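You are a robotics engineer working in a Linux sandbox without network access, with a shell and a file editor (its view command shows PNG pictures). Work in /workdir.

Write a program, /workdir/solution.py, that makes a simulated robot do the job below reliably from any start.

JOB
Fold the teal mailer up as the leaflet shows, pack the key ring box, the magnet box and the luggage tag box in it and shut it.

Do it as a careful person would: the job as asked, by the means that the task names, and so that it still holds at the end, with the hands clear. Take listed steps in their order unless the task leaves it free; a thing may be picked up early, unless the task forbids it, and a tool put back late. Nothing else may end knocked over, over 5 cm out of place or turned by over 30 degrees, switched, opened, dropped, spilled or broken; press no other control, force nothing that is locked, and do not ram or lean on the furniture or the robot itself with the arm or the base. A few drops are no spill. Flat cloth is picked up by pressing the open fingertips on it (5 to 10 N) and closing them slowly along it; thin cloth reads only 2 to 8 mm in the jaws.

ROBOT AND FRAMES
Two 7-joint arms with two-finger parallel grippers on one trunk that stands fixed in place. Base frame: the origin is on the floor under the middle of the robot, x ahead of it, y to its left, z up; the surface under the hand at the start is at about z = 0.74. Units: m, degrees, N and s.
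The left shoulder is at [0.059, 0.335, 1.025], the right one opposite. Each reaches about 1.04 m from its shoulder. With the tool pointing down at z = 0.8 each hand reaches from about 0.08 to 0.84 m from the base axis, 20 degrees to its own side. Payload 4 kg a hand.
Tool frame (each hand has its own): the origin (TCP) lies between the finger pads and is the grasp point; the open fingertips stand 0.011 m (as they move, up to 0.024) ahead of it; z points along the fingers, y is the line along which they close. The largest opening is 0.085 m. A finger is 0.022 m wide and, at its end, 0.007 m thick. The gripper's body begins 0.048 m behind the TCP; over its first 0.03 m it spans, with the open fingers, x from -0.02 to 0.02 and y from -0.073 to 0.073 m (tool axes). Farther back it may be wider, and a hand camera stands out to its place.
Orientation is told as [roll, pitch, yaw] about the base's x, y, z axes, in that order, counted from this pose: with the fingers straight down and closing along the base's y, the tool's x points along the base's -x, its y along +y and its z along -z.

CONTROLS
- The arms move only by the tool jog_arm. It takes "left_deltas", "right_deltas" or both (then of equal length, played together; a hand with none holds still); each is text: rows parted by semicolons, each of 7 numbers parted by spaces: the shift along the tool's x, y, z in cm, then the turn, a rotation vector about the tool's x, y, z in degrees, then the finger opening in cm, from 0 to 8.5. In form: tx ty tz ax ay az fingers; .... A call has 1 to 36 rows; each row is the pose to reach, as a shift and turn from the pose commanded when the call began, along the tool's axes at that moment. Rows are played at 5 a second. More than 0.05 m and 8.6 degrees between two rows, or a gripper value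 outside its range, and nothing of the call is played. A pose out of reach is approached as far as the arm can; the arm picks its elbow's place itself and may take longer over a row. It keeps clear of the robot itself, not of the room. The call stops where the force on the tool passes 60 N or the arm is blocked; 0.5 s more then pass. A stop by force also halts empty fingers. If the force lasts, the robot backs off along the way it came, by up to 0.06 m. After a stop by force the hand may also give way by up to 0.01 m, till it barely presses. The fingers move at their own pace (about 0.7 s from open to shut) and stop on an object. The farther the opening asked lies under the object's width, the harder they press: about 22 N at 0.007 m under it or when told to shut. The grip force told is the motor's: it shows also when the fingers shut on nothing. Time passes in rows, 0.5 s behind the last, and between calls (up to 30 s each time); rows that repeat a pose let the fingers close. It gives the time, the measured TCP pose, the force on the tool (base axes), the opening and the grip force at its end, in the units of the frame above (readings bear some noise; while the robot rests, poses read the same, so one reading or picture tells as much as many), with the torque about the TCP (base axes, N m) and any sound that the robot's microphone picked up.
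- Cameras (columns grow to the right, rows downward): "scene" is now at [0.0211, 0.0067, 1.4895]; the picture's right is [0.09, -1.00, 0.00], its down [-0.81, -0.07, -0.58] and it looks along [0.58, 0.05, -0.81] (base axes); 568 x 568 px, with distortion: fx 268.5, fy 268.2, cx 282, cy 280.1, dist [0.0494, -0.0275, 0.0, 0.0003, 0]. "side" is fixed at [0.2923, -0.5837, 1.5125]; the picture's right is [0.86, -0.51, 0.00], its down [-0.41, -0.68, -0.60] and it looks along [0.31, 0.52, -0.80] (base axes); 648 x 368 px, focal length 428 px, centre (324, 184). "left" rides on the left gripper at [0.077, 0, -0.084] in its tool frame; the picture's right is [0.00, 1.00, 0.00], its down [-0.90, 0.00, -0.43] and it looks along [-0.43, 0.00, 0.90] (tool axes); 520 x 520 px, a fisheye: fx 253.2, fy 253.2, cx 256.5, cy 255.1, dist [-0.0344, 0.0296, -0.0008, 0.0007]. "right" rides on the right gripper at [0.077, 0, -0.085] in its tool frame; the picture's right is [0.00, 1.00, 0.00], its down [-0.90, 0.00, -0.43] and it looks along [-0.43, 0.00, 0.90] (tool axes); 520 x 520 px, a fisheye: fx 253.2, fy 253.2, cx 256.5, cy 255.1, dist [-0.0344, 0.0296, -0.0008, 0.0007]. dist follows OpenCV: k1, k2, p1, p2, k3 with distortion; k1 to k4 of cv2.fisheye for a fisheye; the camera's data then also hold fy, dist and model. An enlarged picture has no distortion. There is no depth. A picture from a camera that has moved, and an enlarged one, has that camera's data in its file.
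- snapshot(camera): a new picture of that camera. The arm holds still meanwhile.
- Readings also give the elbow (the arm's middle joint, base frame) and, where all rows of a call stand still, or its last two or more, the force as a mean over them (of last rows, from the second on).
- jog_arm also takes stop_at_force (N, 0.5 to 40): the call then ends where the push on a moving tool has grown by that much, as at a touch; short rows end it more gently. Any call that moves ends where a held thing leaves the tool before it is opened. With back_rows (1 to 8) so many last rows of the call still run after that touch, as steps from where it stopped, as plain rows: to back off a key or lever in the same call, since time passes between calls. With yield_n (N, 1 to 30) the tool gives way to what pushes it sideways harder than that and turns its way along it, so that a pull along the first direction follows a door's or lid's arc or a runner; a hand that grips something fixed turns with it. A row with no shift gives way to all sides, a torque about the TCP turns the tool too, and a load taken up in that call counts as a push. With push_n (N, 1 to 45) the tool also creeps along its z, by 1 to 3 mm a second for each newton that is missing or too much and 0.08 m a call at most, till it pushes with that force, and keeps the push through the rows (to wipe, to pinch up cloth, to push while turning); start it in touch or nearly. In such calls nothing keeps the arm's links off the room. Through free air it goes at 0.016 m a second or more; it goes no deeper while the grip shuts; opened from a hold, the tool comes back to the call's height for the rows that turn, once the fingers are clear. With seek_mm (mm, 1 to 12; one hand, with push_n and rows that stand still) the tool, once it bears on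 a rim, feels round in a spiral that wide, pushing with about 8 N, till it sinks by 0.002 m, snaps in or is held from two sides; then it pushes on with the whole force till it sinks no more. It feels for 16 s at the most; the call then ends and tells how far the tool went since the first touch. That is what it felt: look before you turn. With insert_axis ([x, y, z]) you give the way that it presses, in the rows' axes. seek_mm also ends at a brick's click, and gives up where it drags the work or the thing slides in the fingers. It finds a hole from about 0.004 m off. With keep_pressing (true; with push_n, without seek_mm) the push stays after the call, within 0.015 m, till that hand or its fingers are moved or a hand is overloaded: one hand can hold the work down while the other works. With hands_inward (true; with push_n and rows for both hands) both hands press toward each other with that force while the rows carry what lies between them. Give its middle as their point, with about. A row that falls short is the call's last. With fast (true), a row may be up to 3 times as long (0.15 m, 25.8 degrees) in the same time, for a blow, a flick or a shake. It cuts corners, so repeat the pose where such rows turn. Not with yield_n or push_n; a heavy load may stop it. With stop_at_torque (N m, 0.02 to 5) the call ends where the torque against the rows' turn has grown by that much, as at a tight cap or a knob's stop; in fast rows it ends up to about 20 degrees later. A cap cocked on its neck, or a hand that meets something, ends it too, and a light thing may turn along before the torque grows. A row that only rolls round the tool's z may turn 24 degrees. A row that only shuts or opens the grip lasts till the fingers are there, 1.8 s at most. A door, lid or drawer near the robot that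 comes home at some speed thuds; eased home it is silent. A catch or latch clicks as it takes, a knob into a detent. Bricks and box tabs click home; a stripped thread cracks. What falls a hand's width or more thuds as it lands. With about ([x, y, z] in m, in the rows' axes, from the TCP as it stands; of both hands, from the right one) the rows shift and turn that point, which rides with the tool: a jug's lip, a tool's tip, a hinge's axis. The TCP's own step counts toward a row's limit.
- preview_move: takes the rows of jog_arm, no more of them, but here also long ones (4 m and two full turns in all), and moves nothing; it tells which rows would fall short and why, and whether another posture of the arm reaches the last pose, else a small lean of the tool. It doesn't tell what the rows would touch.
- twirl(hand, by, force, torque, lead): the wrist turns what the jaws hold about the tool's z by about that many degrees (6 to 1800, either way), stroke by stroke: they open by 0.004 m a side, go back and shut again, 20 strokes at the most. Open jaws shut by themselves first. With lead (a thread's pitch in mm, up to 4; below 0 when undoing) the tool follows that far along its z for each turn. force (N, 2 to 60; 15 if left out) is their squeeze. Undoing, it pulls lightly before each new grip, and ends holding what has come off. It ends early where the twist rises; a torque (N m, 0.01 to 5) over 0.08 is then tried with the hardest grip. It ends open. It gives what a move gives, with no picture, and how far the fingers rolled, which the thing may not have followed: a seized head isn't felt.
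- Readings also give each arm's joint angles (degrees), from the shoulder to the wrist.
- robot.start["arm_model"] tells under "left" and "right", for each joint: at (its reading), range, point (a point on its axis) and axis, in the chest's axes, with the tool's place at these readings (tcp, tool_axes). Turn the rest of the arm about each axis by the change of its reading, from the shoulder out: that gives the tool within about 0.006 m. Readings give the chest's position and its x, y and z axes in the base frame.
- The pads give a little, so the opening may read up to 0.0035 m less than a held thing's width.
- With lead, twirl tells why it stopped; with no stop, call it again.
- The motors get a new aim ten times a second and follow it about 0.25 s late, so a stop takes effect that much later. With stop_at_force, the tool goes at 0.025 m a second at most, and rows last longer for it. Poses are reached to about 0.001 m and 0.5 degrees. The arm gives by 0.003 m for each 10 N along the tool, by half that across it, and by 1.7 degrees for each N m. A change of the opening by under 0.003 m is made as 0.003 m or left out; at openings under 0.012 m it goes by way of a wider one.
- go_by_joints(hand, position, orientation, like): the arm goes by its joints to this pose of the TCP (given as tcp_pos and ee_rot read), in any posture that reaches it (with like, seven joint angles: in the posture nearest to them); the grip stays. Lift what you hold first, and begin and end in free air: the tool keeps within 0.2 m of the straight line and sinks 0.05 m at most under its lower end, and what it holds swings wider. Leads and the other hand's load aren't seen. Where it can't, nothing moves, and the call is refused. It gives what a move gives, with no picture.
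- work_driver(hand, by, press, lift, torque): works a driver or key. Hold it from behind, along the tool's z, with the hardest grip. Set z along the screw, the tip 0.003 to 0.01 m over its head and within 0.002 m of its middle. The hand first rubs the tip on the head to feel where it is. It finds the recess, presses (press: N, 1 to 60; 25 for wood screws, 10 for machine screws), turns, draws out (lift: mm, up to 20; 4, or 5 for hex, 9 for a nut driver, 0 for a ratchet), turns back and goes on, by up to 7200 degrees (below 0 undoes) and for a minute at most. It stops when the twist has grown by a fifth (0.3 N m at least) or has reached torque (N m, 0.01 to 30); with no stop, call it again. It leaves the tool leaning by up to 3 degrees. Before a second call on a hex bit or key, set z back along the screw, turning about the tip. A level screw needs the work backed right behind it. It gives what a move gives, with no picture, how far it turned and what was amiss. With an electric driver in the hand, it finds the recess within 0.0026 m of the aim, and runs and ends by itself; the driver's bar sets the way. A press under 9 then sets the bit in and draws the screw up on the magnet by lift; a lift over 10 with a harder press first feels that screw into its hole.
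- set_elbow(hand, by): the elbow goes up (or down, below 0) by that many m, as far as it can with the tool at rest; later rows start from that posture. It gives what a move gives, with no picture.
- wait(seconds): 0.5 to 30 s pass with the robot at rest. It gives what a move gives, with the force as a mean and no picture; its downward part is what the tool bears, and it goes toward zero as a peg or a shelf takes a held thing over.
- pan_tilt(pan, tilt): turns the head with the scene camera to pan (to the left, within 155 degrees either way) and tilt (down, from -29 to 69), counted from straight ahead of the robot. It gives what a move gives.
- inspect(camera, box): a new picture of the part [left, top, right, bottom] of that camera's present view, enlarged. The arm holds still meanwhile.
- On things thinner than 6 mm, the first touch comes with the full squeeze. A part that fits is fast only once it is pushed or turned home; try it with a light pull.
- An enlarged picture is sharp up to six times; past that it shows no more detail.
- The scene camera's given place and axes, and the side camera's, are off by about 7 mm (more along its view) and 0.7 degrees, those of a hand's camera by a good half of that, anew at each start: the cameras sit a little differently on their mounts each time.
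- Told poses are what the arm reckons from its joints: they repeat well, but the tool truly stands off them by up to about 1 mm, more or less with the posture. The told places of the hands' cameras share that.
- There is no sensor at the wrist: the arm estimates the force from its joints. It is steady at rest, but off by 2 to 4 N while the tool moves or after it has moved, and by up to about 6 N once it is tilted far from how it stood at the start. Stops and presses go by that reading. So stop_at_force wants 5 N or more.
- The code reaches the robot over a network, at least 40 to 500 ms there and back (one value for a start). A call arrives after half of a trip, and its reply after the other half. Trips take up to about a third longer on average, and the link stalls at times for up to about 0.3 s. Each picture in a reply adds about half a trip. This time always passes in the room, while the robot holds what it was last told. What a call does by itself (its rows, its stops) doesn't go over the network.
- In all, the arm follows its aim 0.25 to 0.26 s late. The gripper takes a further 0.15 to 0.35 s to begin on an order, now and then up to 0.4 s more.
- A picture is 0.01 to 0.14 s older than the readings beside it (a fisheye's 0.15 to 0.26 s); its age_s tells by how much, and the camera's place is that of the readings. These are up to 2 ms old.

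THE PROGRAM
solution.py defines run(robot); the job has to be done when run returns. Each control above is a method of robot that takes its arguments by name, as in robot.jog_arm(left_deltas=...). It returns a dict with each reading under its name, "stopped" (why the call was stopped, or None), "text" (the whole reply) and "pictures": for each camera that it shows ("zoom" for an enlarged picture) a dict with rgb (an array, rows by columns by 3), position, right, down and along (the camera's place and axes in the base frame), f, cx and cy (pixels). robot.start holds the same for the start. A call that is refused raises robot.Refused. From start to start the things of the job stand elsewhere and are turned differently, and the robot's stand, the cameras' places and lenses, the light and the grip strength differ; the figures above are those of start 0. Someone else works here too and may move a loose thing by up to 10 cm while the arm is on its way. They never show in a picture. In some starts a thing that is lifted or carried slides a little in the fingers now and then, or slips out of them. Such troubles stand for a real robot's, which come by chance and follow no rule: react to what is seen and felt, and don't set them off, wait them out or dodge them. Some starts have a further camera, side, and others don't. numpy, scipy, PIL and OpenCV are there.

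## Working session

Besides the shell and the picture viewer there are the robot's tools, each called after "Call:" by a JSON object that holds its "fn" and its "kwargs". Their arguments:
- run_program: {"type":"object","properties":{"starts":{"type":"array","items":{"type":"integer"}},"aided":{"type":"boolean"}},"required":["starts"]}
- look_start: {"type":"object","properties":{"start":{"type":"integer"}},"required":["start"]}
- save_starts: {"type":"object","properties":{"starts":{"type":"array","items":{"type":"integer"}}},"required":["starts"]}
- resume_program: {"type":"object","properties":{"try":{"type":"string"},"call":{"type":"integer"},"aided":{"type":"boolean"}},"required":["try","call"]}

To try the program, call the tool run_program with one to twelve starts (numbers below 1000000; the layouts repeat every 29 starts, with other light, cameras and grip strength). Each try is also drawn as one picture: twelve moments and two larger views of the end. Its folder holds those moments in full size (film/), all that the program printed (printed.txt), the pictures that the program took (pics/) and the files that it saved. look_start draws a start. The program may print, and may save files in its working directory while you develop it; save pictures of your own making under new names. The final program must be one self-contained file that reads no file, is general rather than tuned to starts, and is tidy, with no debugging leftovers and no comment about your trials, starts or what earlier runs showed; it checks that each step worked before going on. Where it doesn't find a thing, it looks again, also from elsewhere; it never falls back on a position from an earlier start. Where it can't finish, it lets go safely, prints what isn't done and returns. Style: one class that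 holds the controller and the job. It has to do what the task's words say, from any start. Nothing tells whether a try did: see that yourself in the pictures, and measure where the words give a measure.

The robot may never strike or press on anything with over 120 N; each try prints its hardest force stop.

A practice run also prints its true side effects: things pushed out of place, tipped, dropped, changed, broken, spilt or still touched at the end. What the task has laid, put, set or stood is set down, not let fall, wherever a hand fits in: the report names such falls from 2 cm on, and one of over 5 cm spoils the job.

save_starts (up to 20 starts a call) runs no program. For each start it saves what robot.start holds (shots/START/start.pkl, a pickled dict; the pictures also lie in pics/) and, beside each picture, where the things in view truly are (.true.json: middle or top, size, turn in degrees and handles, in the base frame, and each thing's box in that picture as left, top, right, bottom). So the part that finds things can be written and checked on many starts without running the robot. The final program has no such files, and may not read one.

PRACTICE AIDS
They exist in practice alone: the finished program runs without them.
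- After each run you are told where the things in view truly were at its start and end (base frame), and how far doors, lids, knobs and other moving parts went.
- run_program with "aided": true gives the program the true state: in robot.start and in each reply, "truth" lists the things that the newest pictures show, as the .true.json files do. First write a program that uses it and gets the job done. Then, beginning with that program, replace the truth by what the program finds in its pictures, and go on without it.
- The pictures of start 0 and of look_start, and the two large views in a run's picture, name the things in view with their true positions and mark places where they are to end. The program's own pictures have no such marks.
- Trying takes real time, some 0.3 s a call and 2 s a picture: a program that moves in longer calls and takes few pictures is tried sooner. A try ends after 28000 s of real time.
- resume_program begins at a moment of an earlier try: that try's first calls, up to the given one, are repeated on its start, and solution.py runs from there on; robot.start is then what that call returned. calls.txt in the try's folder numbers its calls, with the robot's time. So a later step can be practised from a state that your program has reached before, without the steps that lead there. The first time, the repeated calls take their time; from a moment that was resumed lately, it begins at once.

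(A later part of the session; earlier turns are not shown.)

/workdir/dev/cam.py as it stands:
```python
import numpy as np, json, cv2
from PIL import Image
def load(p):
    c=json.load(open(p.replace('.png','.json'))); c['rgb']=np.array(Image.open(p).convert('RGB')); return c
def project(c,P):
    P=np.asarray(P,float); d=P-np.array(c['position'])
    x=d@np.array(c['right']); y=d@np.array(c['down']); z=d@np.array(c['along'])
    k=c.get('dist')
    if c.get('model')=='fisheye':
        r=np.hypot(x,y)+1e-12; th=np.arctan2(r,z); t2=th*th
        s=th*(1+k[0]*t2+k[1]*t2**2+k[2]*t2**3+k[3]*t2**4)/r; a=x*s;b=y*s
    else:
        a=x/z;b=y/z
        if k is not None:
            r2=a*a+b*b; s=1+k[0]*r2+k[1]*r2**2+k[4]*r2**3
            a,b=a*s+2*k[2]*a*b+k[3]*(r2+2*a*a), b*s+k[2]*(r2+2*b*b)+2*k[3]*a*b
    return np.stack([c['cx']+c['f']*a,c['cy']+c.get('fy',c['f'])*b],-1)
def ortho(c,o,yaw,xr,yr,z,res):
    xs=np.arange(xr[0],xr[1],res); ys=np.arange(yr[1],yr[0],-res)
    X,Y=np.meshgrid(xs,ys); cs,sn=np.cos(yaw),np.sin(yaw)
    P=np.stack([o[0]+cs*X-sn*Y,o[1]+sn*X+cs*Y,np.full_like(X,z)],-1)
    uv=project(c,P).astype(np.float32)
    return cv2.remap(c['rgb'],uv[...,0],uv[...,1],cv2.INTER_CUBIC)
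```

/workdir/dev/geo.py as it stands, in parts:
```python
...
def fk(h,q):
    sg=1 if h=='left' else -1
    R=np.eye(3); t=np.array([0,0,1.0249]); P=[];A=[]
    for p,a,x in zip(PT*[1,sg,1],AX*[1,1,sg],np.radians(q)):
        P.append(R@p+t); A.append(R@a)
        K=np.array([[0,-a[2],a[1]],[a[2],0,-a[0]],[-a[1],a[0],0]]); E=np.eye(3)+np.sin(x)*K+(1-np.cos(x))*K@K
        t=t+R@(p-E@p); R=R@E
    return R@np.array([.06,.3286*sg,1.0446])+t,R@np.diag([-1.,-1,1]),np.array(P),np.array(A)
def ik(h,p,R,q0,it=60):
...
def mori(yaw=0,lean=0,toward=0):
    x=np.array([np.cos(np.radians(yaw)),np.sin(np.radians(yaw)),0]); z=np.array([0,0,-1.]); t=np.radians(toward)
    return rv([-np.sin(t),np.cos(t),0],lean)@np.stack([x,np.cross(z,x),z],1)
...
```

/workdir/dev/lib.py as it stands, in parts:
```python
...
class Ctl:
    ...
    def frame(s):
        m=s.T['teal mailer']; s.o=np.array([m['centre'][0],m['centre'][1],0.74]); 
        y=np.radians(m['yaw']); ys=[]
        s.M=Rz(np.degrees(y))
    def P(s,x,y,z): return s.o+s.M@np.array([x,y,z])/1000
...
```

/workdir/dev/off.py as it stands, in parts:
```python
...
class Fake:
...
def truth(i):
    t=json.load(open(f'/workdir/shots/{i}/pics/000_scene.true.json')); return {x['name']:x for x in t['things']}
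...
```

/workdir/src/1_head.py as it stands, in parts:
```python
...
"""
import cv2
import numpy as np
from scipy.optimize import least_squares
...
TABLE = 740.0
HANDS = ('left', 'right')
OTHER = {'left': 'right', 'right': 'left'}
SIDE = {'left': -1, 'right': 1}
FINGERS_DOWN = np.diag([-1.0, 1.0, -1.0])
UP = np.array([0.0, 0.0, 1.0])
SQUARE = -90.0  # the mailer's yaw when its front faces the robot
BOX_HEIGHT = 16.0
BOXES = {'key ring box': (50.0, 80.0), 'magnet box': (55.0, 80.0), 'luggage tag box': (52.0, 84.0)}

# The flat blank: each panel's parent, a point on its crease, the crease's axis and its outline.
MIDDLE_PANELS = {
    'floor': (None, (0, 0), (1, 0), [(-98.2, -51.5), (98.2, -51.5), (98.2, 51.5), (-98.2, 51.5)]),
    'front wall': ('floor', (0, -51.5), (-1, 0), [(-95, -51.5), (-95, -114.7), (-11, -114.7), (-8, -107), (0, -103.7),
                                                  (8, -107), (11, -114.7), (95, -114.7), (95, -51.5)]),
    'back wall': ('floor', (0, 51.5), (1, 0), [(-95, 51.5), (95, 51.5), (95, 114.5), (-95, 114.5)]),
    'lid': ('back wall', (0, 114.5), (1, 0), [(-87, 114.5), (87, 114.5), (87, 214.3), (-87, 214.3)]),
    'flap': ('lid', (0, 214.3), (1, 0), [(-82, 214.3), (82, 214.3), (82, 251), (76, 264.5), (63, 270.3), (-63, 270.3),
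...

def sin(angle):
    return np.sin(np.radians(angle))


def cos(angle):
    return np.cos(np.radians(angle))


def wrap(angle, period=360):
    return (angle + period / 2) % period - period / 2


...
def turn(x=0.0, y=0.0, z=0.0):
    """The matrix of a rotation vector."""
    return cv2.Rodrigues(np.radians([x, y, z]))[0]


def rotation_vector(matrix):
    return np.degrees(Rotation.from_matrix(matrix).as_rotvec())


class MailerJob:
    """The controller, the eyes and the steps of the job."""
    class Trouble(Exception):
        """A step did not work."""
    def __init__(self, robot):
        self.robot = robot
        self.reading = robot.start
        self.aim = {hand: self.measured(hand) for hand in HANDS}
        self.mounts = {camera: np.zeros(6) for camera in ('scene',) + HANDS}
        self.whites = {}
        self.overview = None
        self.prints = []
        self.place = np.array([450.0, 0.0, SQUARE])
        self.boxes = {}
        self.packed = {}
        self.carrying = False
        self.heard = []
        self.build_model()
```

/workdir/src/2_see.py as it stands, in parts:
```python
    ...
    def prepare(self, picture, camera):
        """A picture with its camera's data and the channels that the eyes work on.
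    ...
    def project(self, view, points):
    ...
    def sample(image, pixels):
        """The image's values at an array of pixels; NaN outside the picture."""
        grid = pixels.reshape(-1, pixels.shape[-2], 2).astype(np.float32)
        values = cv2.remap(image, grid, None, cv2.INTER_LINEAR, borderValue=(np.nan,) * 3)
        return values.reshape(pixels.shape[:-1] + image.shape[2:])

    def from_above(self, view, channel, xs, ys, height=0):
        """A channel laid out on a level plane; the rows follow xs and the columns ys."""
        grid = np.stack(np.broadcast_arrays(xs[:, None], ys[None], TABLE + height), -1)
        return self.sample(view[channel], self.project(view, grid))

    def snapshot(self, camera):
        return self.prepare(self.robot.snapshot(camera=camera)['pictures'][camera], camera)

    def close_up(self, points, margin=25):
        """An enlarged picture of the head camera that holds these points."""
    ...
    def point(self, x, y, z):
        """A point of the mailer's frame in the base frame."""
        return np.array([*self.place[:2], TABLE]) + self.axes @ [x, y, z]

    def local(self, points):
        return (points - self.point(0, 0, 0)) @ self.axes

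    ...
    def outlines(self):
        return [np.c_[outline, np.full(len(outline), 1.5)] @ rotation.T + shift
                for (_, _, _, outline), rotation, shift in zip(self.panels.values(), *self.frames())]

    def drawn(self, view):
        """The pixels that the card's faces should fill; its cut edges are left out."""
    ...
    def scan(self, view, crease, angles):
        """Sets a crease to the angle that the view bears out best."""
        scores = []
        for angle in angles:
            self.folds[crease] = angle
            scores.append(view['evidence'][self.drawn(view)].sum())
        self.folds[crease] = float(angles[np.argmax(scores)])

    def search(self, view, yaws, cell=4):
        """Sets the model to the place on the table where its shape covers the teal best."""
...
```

View /workdir/m.png

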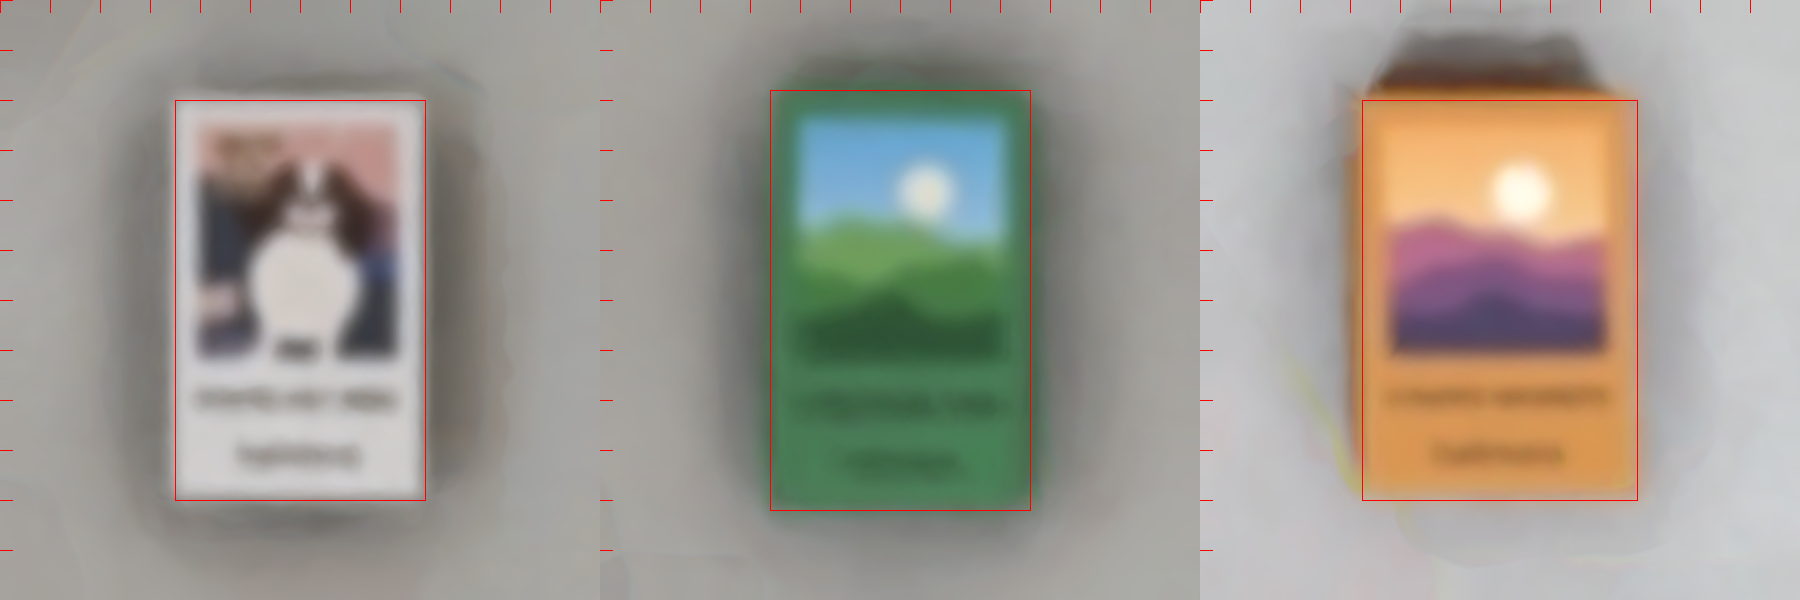

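```bash
cd /workdir; python3 - <<'E'
import numpy as np
for k,pts in (('k',[(0,-25),(10,30),(-16,12),(16,-8),(0,2),(0,-20)]),('l',[(0,-26),(-8,28),(-8,10),(0,-7),(5,21.5),(0,-21)]),('m',[(0,-25),(-8,26),(-12,10),(0,-5),(4.5,21.5),(0,-19.5)])):
    r=np.load(f'dev/label_{k}.npy'); print(k,[tuple(np.round(r[int(120-2*y)-2:int(120-2*y)+2,int(120+2*x)-4:int(120+2*x)+4].mean((0,1))*100).astype(int).tolist()) for x,y in pts],r[:20].mean((0,1)))
E
python3 - <<'E'
h=open('/workdir/src/1_head.py').read()
h=h.replace('''BOXES = {'key ring box': (50.0, 80.0), 'magnet box': (55.0, 80.0), 'luggage tag box': (52.0, 84.0)}
''','''BOXES = {'key ring box': (50.0, 80.0), 'magnet box': (55.0, 80.0), 'luggage tag box': (52.0, 84.0)}

# Each box's top: the card's colour, the bands of its picture (upper edge, colour) and the white spot in it.
LABELS = {
    'key ring box': ((110, 107, 106), [(35, (100, 76, 74)), (23, (40, 34, 38)), (5, (40, 40, 48))], (0, 2, 11)),
    'magnet box': ((114, 78, 44), [(35, (130, 98, 66)), (14, (88, 54, 72)), (2, (48, 38, 56))], (4.5, 21.5, 5.5)),
    'luggage tag box': ((38, 65, 44), [(36.5, (62, 90, 110)), (15, (55, 80, 48)), (0, (24, 46, 28))], (5, 21.5, 5.5)),
}
''')
open('/workdir/src/1_head.py','w').write(h)
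E
cat > src/3_boxes.py <<'E'

    # ------------------------------------------------------------------ the table and the boxes

    def survey_table(self):
        """Finds the table's front and left edges and the leaflet, whose print is teal too."""
        view = self.overview
        xs, ys = np.arange(170.0, 1300, 2), np.arange(-600.0, 800, 2)
        rgb = self.from_above(view, 'rgb', xs, ys)
        blue = np.clip(rgb[:120, np.abs(ys) < 400, 2], 0, 0.75)
        self.edge = xs[3 + np.argmax(np.nanmedian(blue[6:] - blue[:-6], axis=1))]
        self.far = self.edge + 450
        grey = rgb[(xs > self.edge + 60) & (xs < self.edge + 300)].mean(2)
        dip = np.nan_to_num(grey[:, :-14] - grey[:, 14:])
        self.left_edge = ys[14 + np.argmax(np.median(dip, axis=0) * (ys[14:] > 450))]
        printed = (self.from_above(view, 'is_teal', xs, ys) > 0.5) & (xs[:, None] > self.far)
        printed &= ~(self.from_above(dict(view, card=np.float32(self.drawn(view))), 'card', xs, ys) > 0)
        count, patches, sizes, _ = cv2.connectedComponentsWithStats(
            cv2.morphologyEx(np.uint8(printed), cv2.MORPH_OPEN, np.ones((7, 7), np.uint8)))
        self.prints = []
        for patch in range(1, count):
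            grown = cv2.dilate(np.uint8(patches == patch), np.ones((7, 7), np.uint8))
            hull = cv2.convexHull(cv2.findNonZero(grown))[:, 0]
            self.prints.append(np.c_[xs[hull[:, 1]], ys[hull[:, 0]], np.full(len(hull), TABLE)])

    @staticmethod
    def label(name, across, along):
        """The colours of a box's top at these places on it."""
        (width, length), (card, bands, (x, y, radius)) = BOXES[name], LABELS[name]
        colours = np.broadcast_to(np.float32(card), (*across.shape, 3))
        inset = np.minimum(0.4 * width - abs(across), along + 0.14 * length)
        layers = [(np.minimum(inset, top - along), colour) for top, colour in bands]
        layers.append((radius - np.hypot(across - x, along - y), (118, 114, 110)))
        for reach, line in ((0.4, 0.245), (0.24, 0.385)):
            layers.append((np.minimum(reach * width - abs(across), 1.8 - abs(along + line * length)),
                           0.65 * np.float32(card)))
        for depth, colour in layers:
            share = np.clip(0.5 + depth / 3, 0, 1)[..., None]
            colours = colours * (1 - share) + share * colour
        return np.float32(colours / 100)

    def search_box(self, view, name, xs, ys, height=BOX_HEIGHT):
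        """The places (x, y, yaw) on a level grid that look most like the box's top, best first."""
        rgb = np.nan_to_num(self.from_above(view, 'rgb', xs, ys, height))
        cell, (width, length) = xs[1] - xs[0], BOXES[name]
        half = int(50 / cell)
        dx, dy = np.mgrid[-half:half + 1, -half:half + 1] * cell
        grey, square = rgb.mean(2), (rgb ** 2).mean(2)
        best, best_yaw = np.zeros((2, len(xs), len(ys)))
        for yaw in range(0, 360, 10):
            across, along = dx * cos(yaw) + dy * sin(yaw), dy * cos(yaw) - dx * sin(yaw)
            inside = np.float32((abs(across) < width / 2 - 1) & (abs(along) < length / 2 - 1))
            pattern = self.label(name, across, along)
            pattern = (pattern - pattern[inside > 0].mean()) * inside[..., None]
            mean, power = (cv2.filter2D(image, -1, inside / inside.sum()) for image in (grey, square))
            spread = np.sqrt(3 * inside.sum() * (np.maximum(power - mean ** 2, 0) + 0.002))
            match = sum(cv2.filter2D(rgb[..., k], -1, pattern[..., k]) for k in range(3))
            match /= spread * np.linalg.norm(pattern)
            best_yaw[match > best] = yaw
            best = np.maximum(best, match)
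        rows, columns = np.nonzero((best == cv2.dilate(best, np.ones((half, half)))) & (best > 0.4))
        return [np.array([xs[rows[k]], ys[columns[k]], best_yaw[rows[k], columns[k]]])
                for k in np.argsort(-best[rows, columns])[:4]]

    def fit_box(self, view, name, middle, axes, leeway):
        """Refines the middle and the axes of a box's top; the third result tells how well it matches."""
        width, length = BOXES[name]
        across, along = np.meshgrid(np.arange(2.5 - width / 2, width / 2 - 2, 1.5),
                                    np.arange(2.5 - length / 2, length / 2 - 2, 1.5))
        spots, pattern = np.dstack([across, along, 0 * across]), self.label(name, across, along)
        pattern = (pattern - pattern.mean()) / pattern.std()
        pixel = np.linalg.norm(middle - view['position']) / view['f']

        def moved(change):
            return middle + axes @ change[:3], axes @ turn(*change[3:])

        def seen(change):
            place, turned = moved(change)
            colours = np.nan_to_num(self.sample(image, self.project(view, place + spots @ turned.T)))
            return (colours - colours.mean()) / (colours.std() + 1e-6)

        def misses(steps):
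            return np.r_[(seen(steps * leeway) - pattern).ravel(), steps]

        def slopes(steps):
            return np.transpose([(misses(steps + d) - misses(steps - d)) / 0.2 for d in 0.1 * np.eye(6)])

        steps, leeway = np.zeros(6), np.array(leeway, float)
        for blur in (3.0, 1.0):
            image = cv2.GaussianBlur(view['rgb'], (0, 0), blur / pixel)
            steps = least_squares(misses, steps, slopes, loss='soft_l1', f_scale=0.5, max_nfev=15).x
        return *moved(steps * leeway), float(np.mean(seen(steps * leeway) * pattern))

    def spot_box(self, view, name, xs, ys, height=BOX_HEIGHT):
        """The box's place (x, y, yaw) within a level grid, or None where the view does not show it."""
        for x, y, yaw in self.search_box(view, name, xs, ys, height):
            middle, axes, match = self.fit_box(view, name, np.array([x, y, TABLE + height]), turn(z=yaw),
                                               (4, 4, 0, 0, 0, 5))
            self.last_match = match
            if match > 0.75:
                return np.array([*middle[:2], np.degrees(np.arctan2(axes[1, 0], axes[0, 0]))])
        return None
E
cat > dev/t5.py <<'E'
from off import *
for i in range(20):
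    j=MailerJob(Fake(i)); P=j.robot.start['pictures']; v=j.overview=j.prepare(P['scene'],'scene'); T=truth(i)
    j.search(v,np.arange(0,360,6)); j.fit([v],reaches=(4,2))
    vs=[v]+[j.prepare(P[h],h) for h in HANDS]; j.fit(vs,cameras=('scene',)+HANDS,reaches=(12,12,6,3,2))
    j.survey_table(); out=[]; t0=time.time()
    for n in BOXES:
        b=j.spot_box(v,n,np.arange(150,850,3.),np.arange(-700,750,3.))
        if n in T: t=np.r_[np.array(T[n]['centre'][:2])*1000,T[n]['yaw']]; out.append((None if b is None else np.round(wrap(b-t)).astype(int).tolist(),round(j.last_match,2)))
    print(i,j.edge,j.left_edge,len(j.prints),round(min(p[:,0].min() for p in j.prints)-j.edge),out,round(time.time()-t0,1))
E
python3 dev/t5.py
```

```text
k [(109, 108, 108), (99, 78, 75), (32, 33, 37), (35, 36, 39), (110, 106, 103), (85, 83, 81)] [0.8255742  0.8169895  0.79489577]
l [(38, 64, 45), (60, 89, 111), (59, 83, 49), (24, 44, 28), (115, 116, 111), (31, 53, 36)] [0.8110506 0.8007679 0.7779411]
m [(113, 79, 45), (130, 99, 65), (96, 58, 75), (43, 37, 54), (135, 133, 124), (96, 66, 37)] [0.93708956 0.93545055 0.9362508 ]
0 296.0 588.0 6 492 [([2, 2, 0], 0.85), ([0, -2, -1], 0.95), ([3, 2, 0], 0.94)] 4.8
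1 296.0 634.0 5 512 [([2, 0, 1], 0.85), ([4, -3, -1], 0.93), ([1, 1, 0], 0.94)] 4.3
2 346.0 638.0 6 488 [([3, 3, 0], 0.87), ([4, 0, -1], 0.94), ([3, 4, 2], 0.93)] 4.0
3 294.0 586.0 6 466 [([0, 2, 1], 0.83), ([4, -2, -1], 0.93), ([2, 1, 1], 0.92)] 4.0
4 290.0 582.0 6 488 [([-4, -2, 1], 0.87), ([-1, -3, -1], 0.94), ([-3, -1, 0], 0.94)] 3.9
5 240.0 536.0 6 474 [([-2, 1, 0], 0.85), ([-3, -2, 0], 0.94), ([-3, 1, 0], 0.94)] 4.0
6 194.0 688.0 6 528 [([-3, 4, 1], 0.86), ([0, -2, -1], 0.95), ([-5, 2, 0], 0.95)] 3.8
7 248.0 684.0 4 490 [([3, 0, 0], 0.87), ([3, -1, -1], 0.96), ([2, 0, 0], 0.95)] 3.9
8 294.0 686.0 6 482 [([-1, 3, 0], 0.86), ([-1, 0, -1], 0.94), ([-2, 3, 0], 0.93)] 3.9
9 292.0 678.0 8 516 [([1, -4, 0], 0.86), ([0, -6, -1], 0.96), ([0, -5, 0], 0.94)] 4.1
10 200.0 586.0 7 464 [([1, 2, 1], 0.85), ([2, 0, -1], 0.93), ([-1, 2, -2], 0.94)] 3.8
11 198.0 532.0 6 514 [([2, -2, 0], 0.87), ([0, -4, -2], 0.95), ([1, -1, -1], 0.95)] 4.0
12 194.0 582.0 5 508 [([-2, 0, -1], 0.88), ([-1, -1, -1], 0.94), ([-3, -1, 0], 0.94)] 4.2
13 200.0 680.0 6 508 [([5, -4, 0], 0.87), ([4, -4, -1], 0.95), ([5, -4, 0], 0.94)] 4.0
14 196.0 452.0 6 510 [([-1, 3, 0], 0.85), ([-1, -2, -1], 0.95), ([-1, 2, 0], 0.93)] 4.2
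15 294.0 732.0 7 518 [([0, -2, 0], 0.84), (None, 0.61), ([1, -3, -2], 0.93)] 4.4
16 246.0 628.0 5 476 [([-1, -5, 0], 0.88), ([-2, -10, -1], 0.95), ([0, -7, -1], 0.94)] 3.9
17 346.0 534.0 5 530 [([1, 0, 0], 0.85), ([2, -3, -1], 0.95), ([0, -1, -1], 0.92)] 3.7
18 342.0 736.0 5 492 [([-4, 2, 0], 0.84), ([-5, 3, -1], 0.94), ([-5, 3, 1], 0.93)] 3.8
19 292.0 452.0 7 514 [([-1, 2, 0], 0.87), ([-4, 0, -1], 0.95), ([0, 2, -2], 0.94)] 3.6
```

```bash
cd /workdir; df -h . | tail -1; cat > dev/t6.py <<'E'
import sys; sys.path.insert(0,'/workdir/dev')
from geo import *
for h,g in (('left',1),('right',-1)):
    for q0 in ([-25,25,-35,90,15,70,80],[-40,10,-10,100,0,70,60],[-10,10,-10,100,0,70,90]):
        q,e=ik(h,np.array([0.34,0.34*g,1.08]),mori(-90*g),q0); print(h,np.round(q),round(e,4),np.round(fk(h,q)[2][3],2))
E
python3 dev/t6.py; grep -h "stopped\|TEXT" runs/0[23]*/printed.txt | cut -c1-170 | sed 's/[0-9.]\+/N/g' | sort | uniq -c | sort -rn | head; head -c 700 runs/041_start8/calls.txt; grep -h "^\[" runs/026_start8/printed.txt | head
```

```text
/dev/vda        252G  1.8G   80G   3% /
left [-43.  -4. -37. 103.  -2.  80.  96.] 0.0 [0.03 0.31 1.44]
left [-29.  -4. -25. 103.  -2.  80.  95.] 0.0 [0.03 0.32 1.44]
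left [-12.  -4.  -9. 104.  -1.  80.  93.] 0.0 [0.03 0.33 1.44]
right [-43.  -4. -37. 103.  -2.  80.  96.] 0.0 [ 0.03 -0.31  1.44]
right [-29.  -4. -25. 103.  -2.  80.  95.] 0.0 [ 0.03 -0.32  1.44]
right [-12.  -4.  -9. 104.  -1.  80.  93.] 0.0 [ 0.03 -0.33  1.44]
      3 TEXT heard: click ['stopped', 'text', 't', 'chest position', 'chest axes', 'head pan, tilt', 'heard', 'stopped in row N (left hand)', 'truth', 'pictures']
      2 stopped: stopped in row N (left hand): the held thing left the tool; the commanded pose is now the measured one
      1 stopped: stopped in row N (right hand): the held thing left the tool; the commanded pose is now the measured one
      1 TEXT right hand out of reach, approached as far as the arm can: row N (row N: joint N at its end (N is at the shoulder); short by N m and N degrees) ['stopped', 'tex
      1 TEXT right hand out of reach, approached as far as the arm can: row N (row N: joint N at its end (N is at the shoulder); short by N m and N degrees) ['stopped', 'te
      1 TEXT left hand out of reach, approached as far as the arm can: row N (row N: joint N at its end (N is at the shoulder); short by N m and N degrees) ['stopped', 't
      1 TEXT heard: click ['stopped', 'text', 't', 'chest position', 'chest axes', 'head pan, tilt', 'heard', 'truth', 'pictures']
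      1 TEXT heard: click ['stopped', 'text', 't', 'chest position', 'chest axes', 'head pan, tilt', 'heard', 'stopped in row N (right hand)', 'truth', 'pictures']
      1     if not sNgo(**{h:goal})['stopped']: break
1 7.5 s go_by_joints
2 16.0 s go_by_joints
3 16.1 s snapshot
4 18.8 s jog_arm
5 21.5 s jog_arm
6 25.1 s jog_arm
7 26.5 s jog_arm
8 27.6 s jog_arm
9 27.7 s inspect
10 30.7 s jog_arm
11 32.5 s jog_arm
12 35.0 s jog_arm
13 36.4 s jog_arm
14 41.8 s jog_arm
15 42.6 s jog_arm
16 42.7 s inspect
17 44.3 s jog_arm
18 44.4 s inspect
19 45.7 s jog_arm
20 46.7 s jog_arm
21 47.5 s jog_arm
22 47.6 s inspect
23 47.7 s inspect
24 52.0 s jog_arm
25 52.8 s jog_arm
26 55.1 s jog_arm
27 56.5 s jog_arm
28 56.6 s inspect
29 57.8 s jog_arm
30 59.6 s jog_arm
31 61.0 s jog_arm
32 62.8 s jog_arm
33 64.6 s jog_arm
34 66.0 s jog_arm
35 71.0 s jog_arm
36 71.0 s inspect
37 74.8 s jog_arm
38 75.8 s jog_arm
39 77.2 s jog_a[  5  70 -61  46  55  86 137]
```

```bash
cd /workdir; cat > src/4_move.py <<'E'

    # ------------------------------------------------------------------ moving the arms

    def measured(self, hand):
        axes = Rotation.from_euler('xyz', self.reading[hand + '_ee_rot'], degrees=True).as_matrix() @ FINGERS_DOWN
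        return 1000 * np.array(self.reading[hand + '_tcp_pos']), axes, min(1000 * self.reading[hand + '_opening'], 85)

    def resync(self, hand):
        """Counts the next rows from where the hand is; the jaws keep their order."""
        self.aim[hand] = (*self.measured(hand)[:2], self.aim[hand][2])

    def call(self, control, **arguments):
        try:
            self.reading = getattr(self.robot, control)(**arguments)
        except self.robot.Refused as refusal:
            raise self.Trouble(f'{control} was refused: {refusal}')
        self.clicked |= 'click' in str(self.reading.get('heard'))
        return self.reading

    def play(self, hand, rows, **options):
        """Plays poses as rows of jog_arm and tells whether a touch that was asked for ended them."""
        while rows:
            batch, rows = rows[:36], rows[36:]
            place, axes, _ = self.aim[hand]
            text = ';'.join(' '.join(f'{value:.3f}' for value in (
                *((to - place) @ axes / 10), *rotation_vector(axes.T @ turned), np.clip(opening / 10, 0, 8.5)))
                for to, turned, opening in batch)
            stopped = self.call('jog_arm', **{hand + '_deltas': text}, **options)['stopped']
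            self.aim[hand] = batch[-1]
            if stopped or 'push_n' in options:
                self.resync(hand)
                self.pressing[hand] = not stopped
            if stopped and 'held thing' in stopped and not self.carrying:
                rest = batch[int(re.search(r'row (\d+)', stopped).group(1)) - 1:]
                rows = self.between(self.aim[hand], rest[0]) + rest[1:] + rows
            elif stopped and 'stop_at_force' in options and 'held thing' not in stopped:
                return True
            elif stopped:
                raise self.Trouble(stopped)
            else:
                place, axes, _ = self.measured(hand)
                give = 5 + 0.8 * np.linalg.norm(self.reading[hand + '_wrist_force']) + 20 * self.pressing[hand]
                if (np.linalg.norm(place - self.aim[hand][0]) > give
                        or np.linalg.norm(rotation_vector(axes.T @ self.aim[hand][1])) > 6):
                    self.resync(hand)
                    raise self.Trouble(f'the {hand} hand fell short')
        return False

    @staticmethod
    def between(start, end, step=40):
        """Rows on the straight way from one pose to another."""
        swing = rotation_vector(start[1].T @ end[1])
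        count = int(max(np.linalg.norm(end[0] - start[0]) / step, np.linalg.norm(swing) / 8) + 0.999) or 1
        return [(start[0] + (end[0] - start[0]) * k / count, start[1] @ turn(*swing * k / count), end[2])
                for k in range(1, count + 1)]

    def move(self, hand, *poses, step=40, **options):
        rows = []
        for start, end in zip((self.aim[hand],) + poses, poses):
            rows += self.between(start, end, step)
        return self.play(hand, rows, **options)

    def touch(self, hand, pose, force=8):
        """Creeps toward the pose until the hand meets something."""
        if not self.move(hand, pose, step=2, stop_at_force=force):
            raise self.Trouble(f'the {hand} hand met nothing where it should')

    def press(self, hand, force, poses=None, way=-UP, step=40):
        """Pushes along a way, on the spot or through poses, and keeps the push afterwards."""
        self.move(hand, *(poses or [self.aim[hand]] * 5), step=step, push_n=force, keep_pressing=True,
                  insert_axis=[float(v) for v in way @ self.aim[hand][1]])

    def jaws(self, hand, opening, rows=5):
        self.move(hand, *[(*self.aim[hand][:2], opening)] * rows)

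    def rise(self, hand, height):
        place, axes, opening = self.aim[hand]
        self.move(hand, (place + height * UP, axes, opening))
        self.resync(hand)
        self.pressing[hand] = False

    def home_pose(self, hand):
        return np.array([350.0, -340.0 * SIDE[hand], 1080.0]), self.upright(90 * SIDE[hand]), self.aim[hand][2]

    def go_home(self, hand):
        """Takes the hand up and aside, out of the head camera's view, with the elbow tucked in."""
        place, axes, opening = self.home_pose(hand)
        if np.linalg.norm(self.aim[hand][0] - place) < 5:
            return
        climb = TABLE + 260 - self.aim[hand][0][2]
        if climb > 0 or self.pressing[hand]:
            self.rise(hand, max(climb, 20))
        angles = Rotation.from_matrix(axes @ FINGERS_DOWN).as_euler('xyz', degrees=True)
        self.call('go_by_joints', hand=hand, position=[float(v) for v in place / 1000],
                  orientation=[float(v) for v in angles], like=[-25, 2, -25, 100, 0, 80, 90])
        self.resync(hand)

    def let_go(self):
        """Backs both hands out of whatever they are doing."""
        for hand in sorted(HANDS, key=self.pressing.get):
            if np.linalg.norm(self.aim[hand][0] - self.home_pose(hand)[0]) < 5:
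                continue
            place, axes, opening = self.measured(hand)
            if self.reading[hand + '_finger_force'] > 5 and opening > 2 and not self.carrying:
                self.jaws(hand, opening + 12)
            if place[2] < TABLE + 260:
                self.move(hand, (place - 70 * axes[:, 2], axes, self.aim[hand][2]))
            self.go_home(hand)

    # ------------------------------------------------------------------ poses

    @staticmethod
    def upright(camera):
        """The tool's axes with the fingers down and the hand's camera toward this bearing."""
        return turn(z=camera - 180) @ FINGERS_DOWN

    @staticmethod
    def tips(opening, offset=(0, 0, 0)):
        """A point of the tool, given by its offset from the middle between the fingertips."""
        return np.add(offset, [0, 0, np.sqrt(57.5 ** 2 - (opening / 2 - 5.7) ** 2) - 33])

    def tips_at(self, xyz, axes, opening=0, offset=(0, 0, 0)):
        """The pose that has the fingertips at a point; point and axes are in the mailer's frame."""
        axes = self.axes @ axes
        return self.point(*xyz) - axes @ self.tips(opening, offset), axes, opening

    def tips_now(self, hand, offset=(0, 0, 0)):
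        place, axes, opening = self.measured(hand)
        return self.local(place + axes @ self.tips(opening, offset))

    def pose(self, hand, xyz, camera, lean=(0, 0), opening=0, offset=(0, 0, 0)):
        """A pose as the right hand takes it, leaning toward X and Y; it is mirrored for the left hand."""
        sign = SIDE[hand]
        axes = turn(-lean[1], sign * lean[0]) @ self.upright(90 + sign * (camera - 90))
        return self.tips_at(np.multiply(xyz, (sign, 1, 1)), axes, opening, np.multiply(offset, (1, sign, 1)))

    @staticmethod
    def blend(keys, count):
        """Evenly spaced values along a list of key values."""
        keys = np.array(keys, float)
        return np.transpose([np.interp(np.linspace(0, len(keys) - 1, count), range(len(keys)), k) for k in keys.T])

    def against(self, hand, spot, normal, table, angle, lowest=None):
        """The pose in which the shut fingers just touch a panel's face; the table gives camera and lean by angle."""
        camera, *lean = (np.interp(angle, np.array(table)[:, 0], column) for column in np.array(table).T[1:])
        corners = np.array([(x, y, 0) for x in (-11, 11) for y in (-6.3, 6.3)]
                           + [(x, y, -8) for x in (-8, 8) for y in (-13, 13)])
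        corners = corners @ (turn(-lean[1], lean[0]) @ self.upright(camera)).T
        spot = spot + (1.5 - np.min(corners @ normal)) * normal
        if lowest is not None:
            spot[2] = lowest - corners[:, 2].min()
        return self.pose(hand, spot, camera, lean)
E
python3 - <<'E'
h=open('/workdir/src/1_head.py').read()
h=h.replace("import cv2\n","import re\n\nimport cv2\n").replace("        self.heard = []\n","        self.clicked = False\n        self.pressing = dict.fromkeys(HANDS, False)\n")
open('/workdir/src/1_head.py','w').write(h)
E
python3 - <<'E'
import sys; sys.path.insert(0,'/workdir/dev')
from off import *
from geo import mori
print(np.abs(MailerJob.upright(37)-mori(37)).max(), MailerJob.tips(0),MailerJob.tips(85))
E
```

```text
1.1102230246251565e-16 [ 0.   0.  24.2] [ 0.   0.  11.2]
```

```bash
cd /workdir; python3 - <<'E'
import json
t=json.load(open('shots/8/pics/000_scene.true.json'))
print([x['name'] for x in t['things'] if 'teal' not in x['name']], [k for k in t])
E
cat > src/5_prepare.py <<'E'

    # ------------------------------------------------------------------ looking and making room

    def look(self, scans=None):
        """Updates the mailer's place, and each crease given with the range in which it may stand."""
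        scans = {crease: np.arange(low, high + 1, 3.0) for crease, (low, high) in (scans or {}).items()}
        before, expected = self.place.copy(), dict(self.folds)
        for wider in (0, 30, 180):
            if wider:
                self.place, self.folds = before.copy(), dict(expected)
                self.search(self.snapshot('scene'), before[2] + np.arange(-wider, wider + 1, 5))
            view = self.close_up(np.vstack(self.outlines()))
            for reaches in ((12, 6), (4, 2.5)):
                self.fit([view], reaches=reaches)
                for crease, angles in scans.items():
                    self.scan(view, crease, angles)
            self.fit([view], list(scans), reaches=(4, 2.5))
            if self.agreement(view) > 0.6:
                self.place[2] = SQUARE + wrap(self.place[2] - SQUARE)
                return np.linalg.norm((self.place - before)[:2]) + 2 * abs(wrap(self.place[2] - before[2]))
        self.place, self.folds = before, expected
        raise self.Trouble('the mailer is not in sight')

    def survey(self):
        """Finds the blank, the table and the boxes, and learns how the cameras sit on their mounts."""
        for hand in HANDS:
            self.go_home(hand)
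        self.call('pan_tilt', pan=0, tilt=55)
        self.overview = self.snapshot('scene')
        self.search(self.overview, np.arange(0, 360, 6))
        self.fit([self.overview], reaches=(4, 2))
        self.survey_table()
        self.look()
        views = [self.close_up(np.vstack(self.outlines()))]
        middle = self.point(0, 35, 0)
        for hand in HANDS:
            for camera, height in ((10, 150), (90, 300), (170, 150)):
                place = [np.clip(middle[0], 400, self.far - 220), np.clip(middle[1], -60, 60), TABLE + height]
                self.move(hand, (np.array(place), self.upright(SIDE[hand] * camera), 85), self.aim[hand][:0] or
                          (np.array(place), self.upright(SIDE[hand] * camera), 85))
                self.call('wait', seconds=0.5)
                views.append(self.snapshot(hand))
            self.go_home(hand)
        if self.look() > 2:
            raise self.Trouble('the blank was moved meanwhile')
        self.fit(views, cameras=list(self.mounts), reaches=(16, 16, 8, 4, 2, 2))
        if min(self.agreement(view) for view in views) < 0.5:
            raise self.Trouble('the cameras do not agree')
        self.overview = self.snapshot('scene')
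        self.survey_table()

    def find_box(self, name):
        """Looks for a box on the table with the head camera, then from above with the hands' cameras."""
        xs, ys = np.arange(self.edge - 50, self.far + 200, 3), np.arange(-800.0, 800, 3)
        found = self.spot_box(self.snapshot('scene'), name, xs, ys)
        for hand, y in (('left', 380), ('right', -380), ('left', 100), ('right', -100)):
            if found is None:
                self.move(hand, (np.array([self.edge + 200, y, TABLE + 330]), self.upright(90 * SIDE[hand]), 85))
                self.call('wait', seconds=0.5)
                found = self.spot_box(self.snapshot(hand), name, xs, ys)
                self.go_home(hand)
        if found is None:
            raise self.Trouble(f'the {name} is not in sight')
        self.boxes[name] = found

    def grip_pose(self, box, height, camera, lean, opening):
        """The pose with the fingertips at a height on both sides of a box, leaning toward the hand's camera."""
        axes = turn(z=camera) @ turn(y=lean) @ self.upright(0)
        return np.array([*box[:2], TABLE + height]) - axes @ self.tips(opening), axes, opening

    def grip_for(self, box, leans):
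        """A hand, a camera bearing and a lean with which a box can be reached, or None."""
        hand = 'left' if box[1] > STATION_Y else 'right'
        inward, shoulder = 90 * SIDE[hand], np.array([59, -335 * SIDE[hand], 1025])
        bearings = sorted((inward + wrap(box[2] + end - inward) for end in (90, 270)), key=lambda b: abs(b - inward))
        for lean in leans:
            for camera in bearings:
                place, axes, _ = self.grip_pose(box, 4, camera, lean, 50)
                if abs(camera - inward) < 115 and 265 < np.linalg.norm(place - 310 * axes[:, 2] - shoulder) < 680:
                    return hand, camera, lean
        return None

    def pick(self, name, leans):
        """Takes a box by its long sides, after a last look from close by; returns the grip."""
        width = BOXES[name][0]
        self.find_box(name)
        for _ in range(4):
            box = self.boxes[name]
            grip = self.grip_for(box, leans)
            if grip is None:
                raise self.Trouble(f'the {name} is out of reach')
            hand = grip[0]
            self.move(hand, self.grip_pose(box, 200, 90 * SIDE[hand], 0, 85), self.grip_pose(box, 70, *grip[1:], 85))
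            self.call('wait', seconds=0.5)
            around = np.arange(-170.0, 170, 2)
            seen = self.spot_box(self.snapshot(hand), name, box[0] + around, box[1] + around)
            if seen is None:
                raise self.Trouble(f'the {name} is gone')
            self.boxes[name] = seen
            if np.linalg.norm((seen - box)[:2]) < 12 and abs(wrap(seen[2] - box[2])) < 8:
                break
        else:
            raise self.Trouble(f'the {name} keeps moving')
        camera, lean = grip[1] + wrap(seen[2] - box[2]), grip[2]
        low = 3 + 11 * abs(sin(lean))
        self.move(hand, self.grip_pose(seen, 30, camera, lean, width + 22))
        if self.move(hand, self.grip_pose(seen, low, camera, lean, width + 22), step=5, stop_at_force=12):
            raise self.Trouble(f'a finger came down on the {name}')
        self.move(hand, *[self.grip_pose(seen, low, camera, lean, width + 6)] * 3)
        self.move(hand, *[(*self.grip_pose(seen, low, camera, lean, width)[:2], width - 6)] * 5)
        self.check_grip(hand, name)
        self.carrying = name
        return hand, camera, lean, low

    def check_grip(self, hand, name):
        if abs(self.measured(hand)[2] - BOXES[name][0] + 1) > 3.5:
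            self.carrying = None
            raise self.Trouble(f'the {name} is not in the jaws')

    def in_the_way(self, xy):
        """Whether a box here would lie in the blank's path or under the hands' work."""
        rim = self.rim(self.point(0, 0, 500))[0][:, :2]
        swept = np.vstack(np.linspace(rim, rim + self.turning_place() - self.point(0, 35, 0)[:2], 8))
        return abs(xy[1] - STATION_Y) < 355 or np.min(np.linalg.norm(swept - xy, axis=1)) < 65

    def parking_place(self, name):
        """The nearest bare place for a box that is out of the way and easy to reach."""
        box, others = self.boxes[name], [box for other, box in self.boxes.items() if other != name]
        side = np.sign(box[1] - STATION_Y)
        spots = [np.array([x, STATION_Y + side * y, 0]) for x in np.arange(self.edge + 70, self.far - 70, 15)
                 for y in range(365, 520, 15)]
        for spot in sorted(spots, key=lambda spot: np.linalg.norm((spot - box)[:2])):
            if (spot[1] < self.left_edge - 110 and self.grip_for(spot, PACKING_LEANS) and not self.in_the_way(spot[:2])
                    and all(np.linalg.norm((spot - other)[:2]) > 115 for other in others)):
                return spot
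        raise self.Trouble(f'there is no room for the {name}')

    def park(self, name):
        """Sets a box aside if it is in the way or cannot be packed from where it lies."""
        self.find_box(name)
        if not self.in_the_way(self.boxes[name][:2]) and self.grip_for(self.boxes[name], PACKING_LEANS):
            return
        self.parking_place(name)
        hand, camera, lean, low = self.pick(name, (0, -10, 10, -20, 20, -30, 30))
        spot, (width, _) = self.parking_place(name), BOXES[name]

        def carried(box, height, camera):
            return *self.grip_pose(box, low + height, camera, lean, width)[:2], width - 6

        inward = 90 * SIDE[hand]
        self.move(hand, carried(self.boxes[name], 25, camera), carried(spot, 25, inward), step=25)
        self.check_grip(hand, name)
        self.move(hand, carried(spot, 0, inward), step=4, stop_at_force=8)
        self.jaws(hand, width + 20)
        self.carrying = None
        self.boxes[name] = spot
        self.go_home(hand)

    def turning_place(self):
        return np.array([self.far - 255, STATION_Y])

    def drag(self, hand, xy, yaw, pivot=(0, 0)):
        """Drags the mailer under the pressing hand until the pivot is at xy and it has this yaw."""
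        place, axes, opening = self.aim[hand]
        middle = self.point(*pivot, 0)
        shift, swing = np.array([*xy, TABLE]) - middle, yaw - self.place[2]
        shares = np.linspace(0, 1, int(max(np.linalg.norm(shift) / 8, abs(swing) / 3)) + 3)[1:]
        self.press(hand, 15, [(middle + share * shift + turn(z=share * swing) @ (place - middle),
                               turn(z=share * swing) @ axes, opening) for share in shares])
        self.place = np.array([*(xy - (turn(z=yaw) @ [*pivot, 0])[:2]), yaw])

    def hold(self, hand, pose_at, force, top=3, hover=110):
        """Presses down on the mailer; pose_at gives the hand's pose for a height of the fingertips."""
        for _ in range(4):
            self.move(hand, pose_at(hover))
            if self.look() < 8:
                break
        self.move(hand, pose_at(top + 9))
        self.touch(hand, pose_at(top - 8))
        self.press(hand, force)

    def slide_blank(self):
        """Turns the blank to face the robot and slides it to where the hands reach all round it."""
        x = self.edge + 140 if self.edge + 140 <= 440 else min(self.edge + 95, 440)
        station = np.array([x, STATION_Y])
        for _ in range(6):
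            self.look()
            swing = SQUARE - self.place[2]
            if abs(swing) < 3 and np.linalg.norm(self.place[:2] - station) < 6:
                return
            hand = 'left' if self.point(0, 35, 0)[1] > STATION_Y else 'right'
            camera = 90 * SIDE[hand] - swing / 2 - self.place[2]
            self.hold(hand, lambda z: self.tips_at((0, 35, z), self.upright(camera), 85), 15)
            if self.look() > 15:
                raise self.Trouble('the blank was moved under the hand')
            if abs(swing) > 15:
                self.drag(hand, self.turning_place(), self.place[2], (0, 35))
                self.drag(hand, self.turning_place(), SQUARE, (0, 35))
                self.look()
            if abs(SQUARE - self.place[2]) < 20:
                self.drag(hand, station, SQUARE)
            self.go_home(hand)
        raise self.Trouble('the blank does not follow the hand')
E
python3 - <<'E'
p='/workdir/src/5_prepare.py'; s=open(p).read()
s=s.replace('''85), self.aim[hand][:0] or
                          (np.array(place), self.upright(SIDE[hand] * camera), 85))''','85))')
open(p,'w').write(s)
p='/workdir/src/1_head.py'; s=open(p).read()
s=s.replace("BOX_HEIGHT = 16.0\n","STATION_Y = -50.0  # where across the table the mailer is folded\nPACKING_LEANS = (10, 16)\nBOX_HEIGHT = 16.0\n").replace("self.carrying = False","self.carrying = None")
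open(p,'w').write(s)
E
cat > src/6_fold.py <<'E'

    # ------------------------------------------------------------------ folding

    @staticmethod
    def on_arc(length, angle, lean, up):
        """Where a finger meets a rising panel: at its edge, that far up the finger, or with the tip on its face."""
        if angle + lean > 90:
            length, up = length - up, 0
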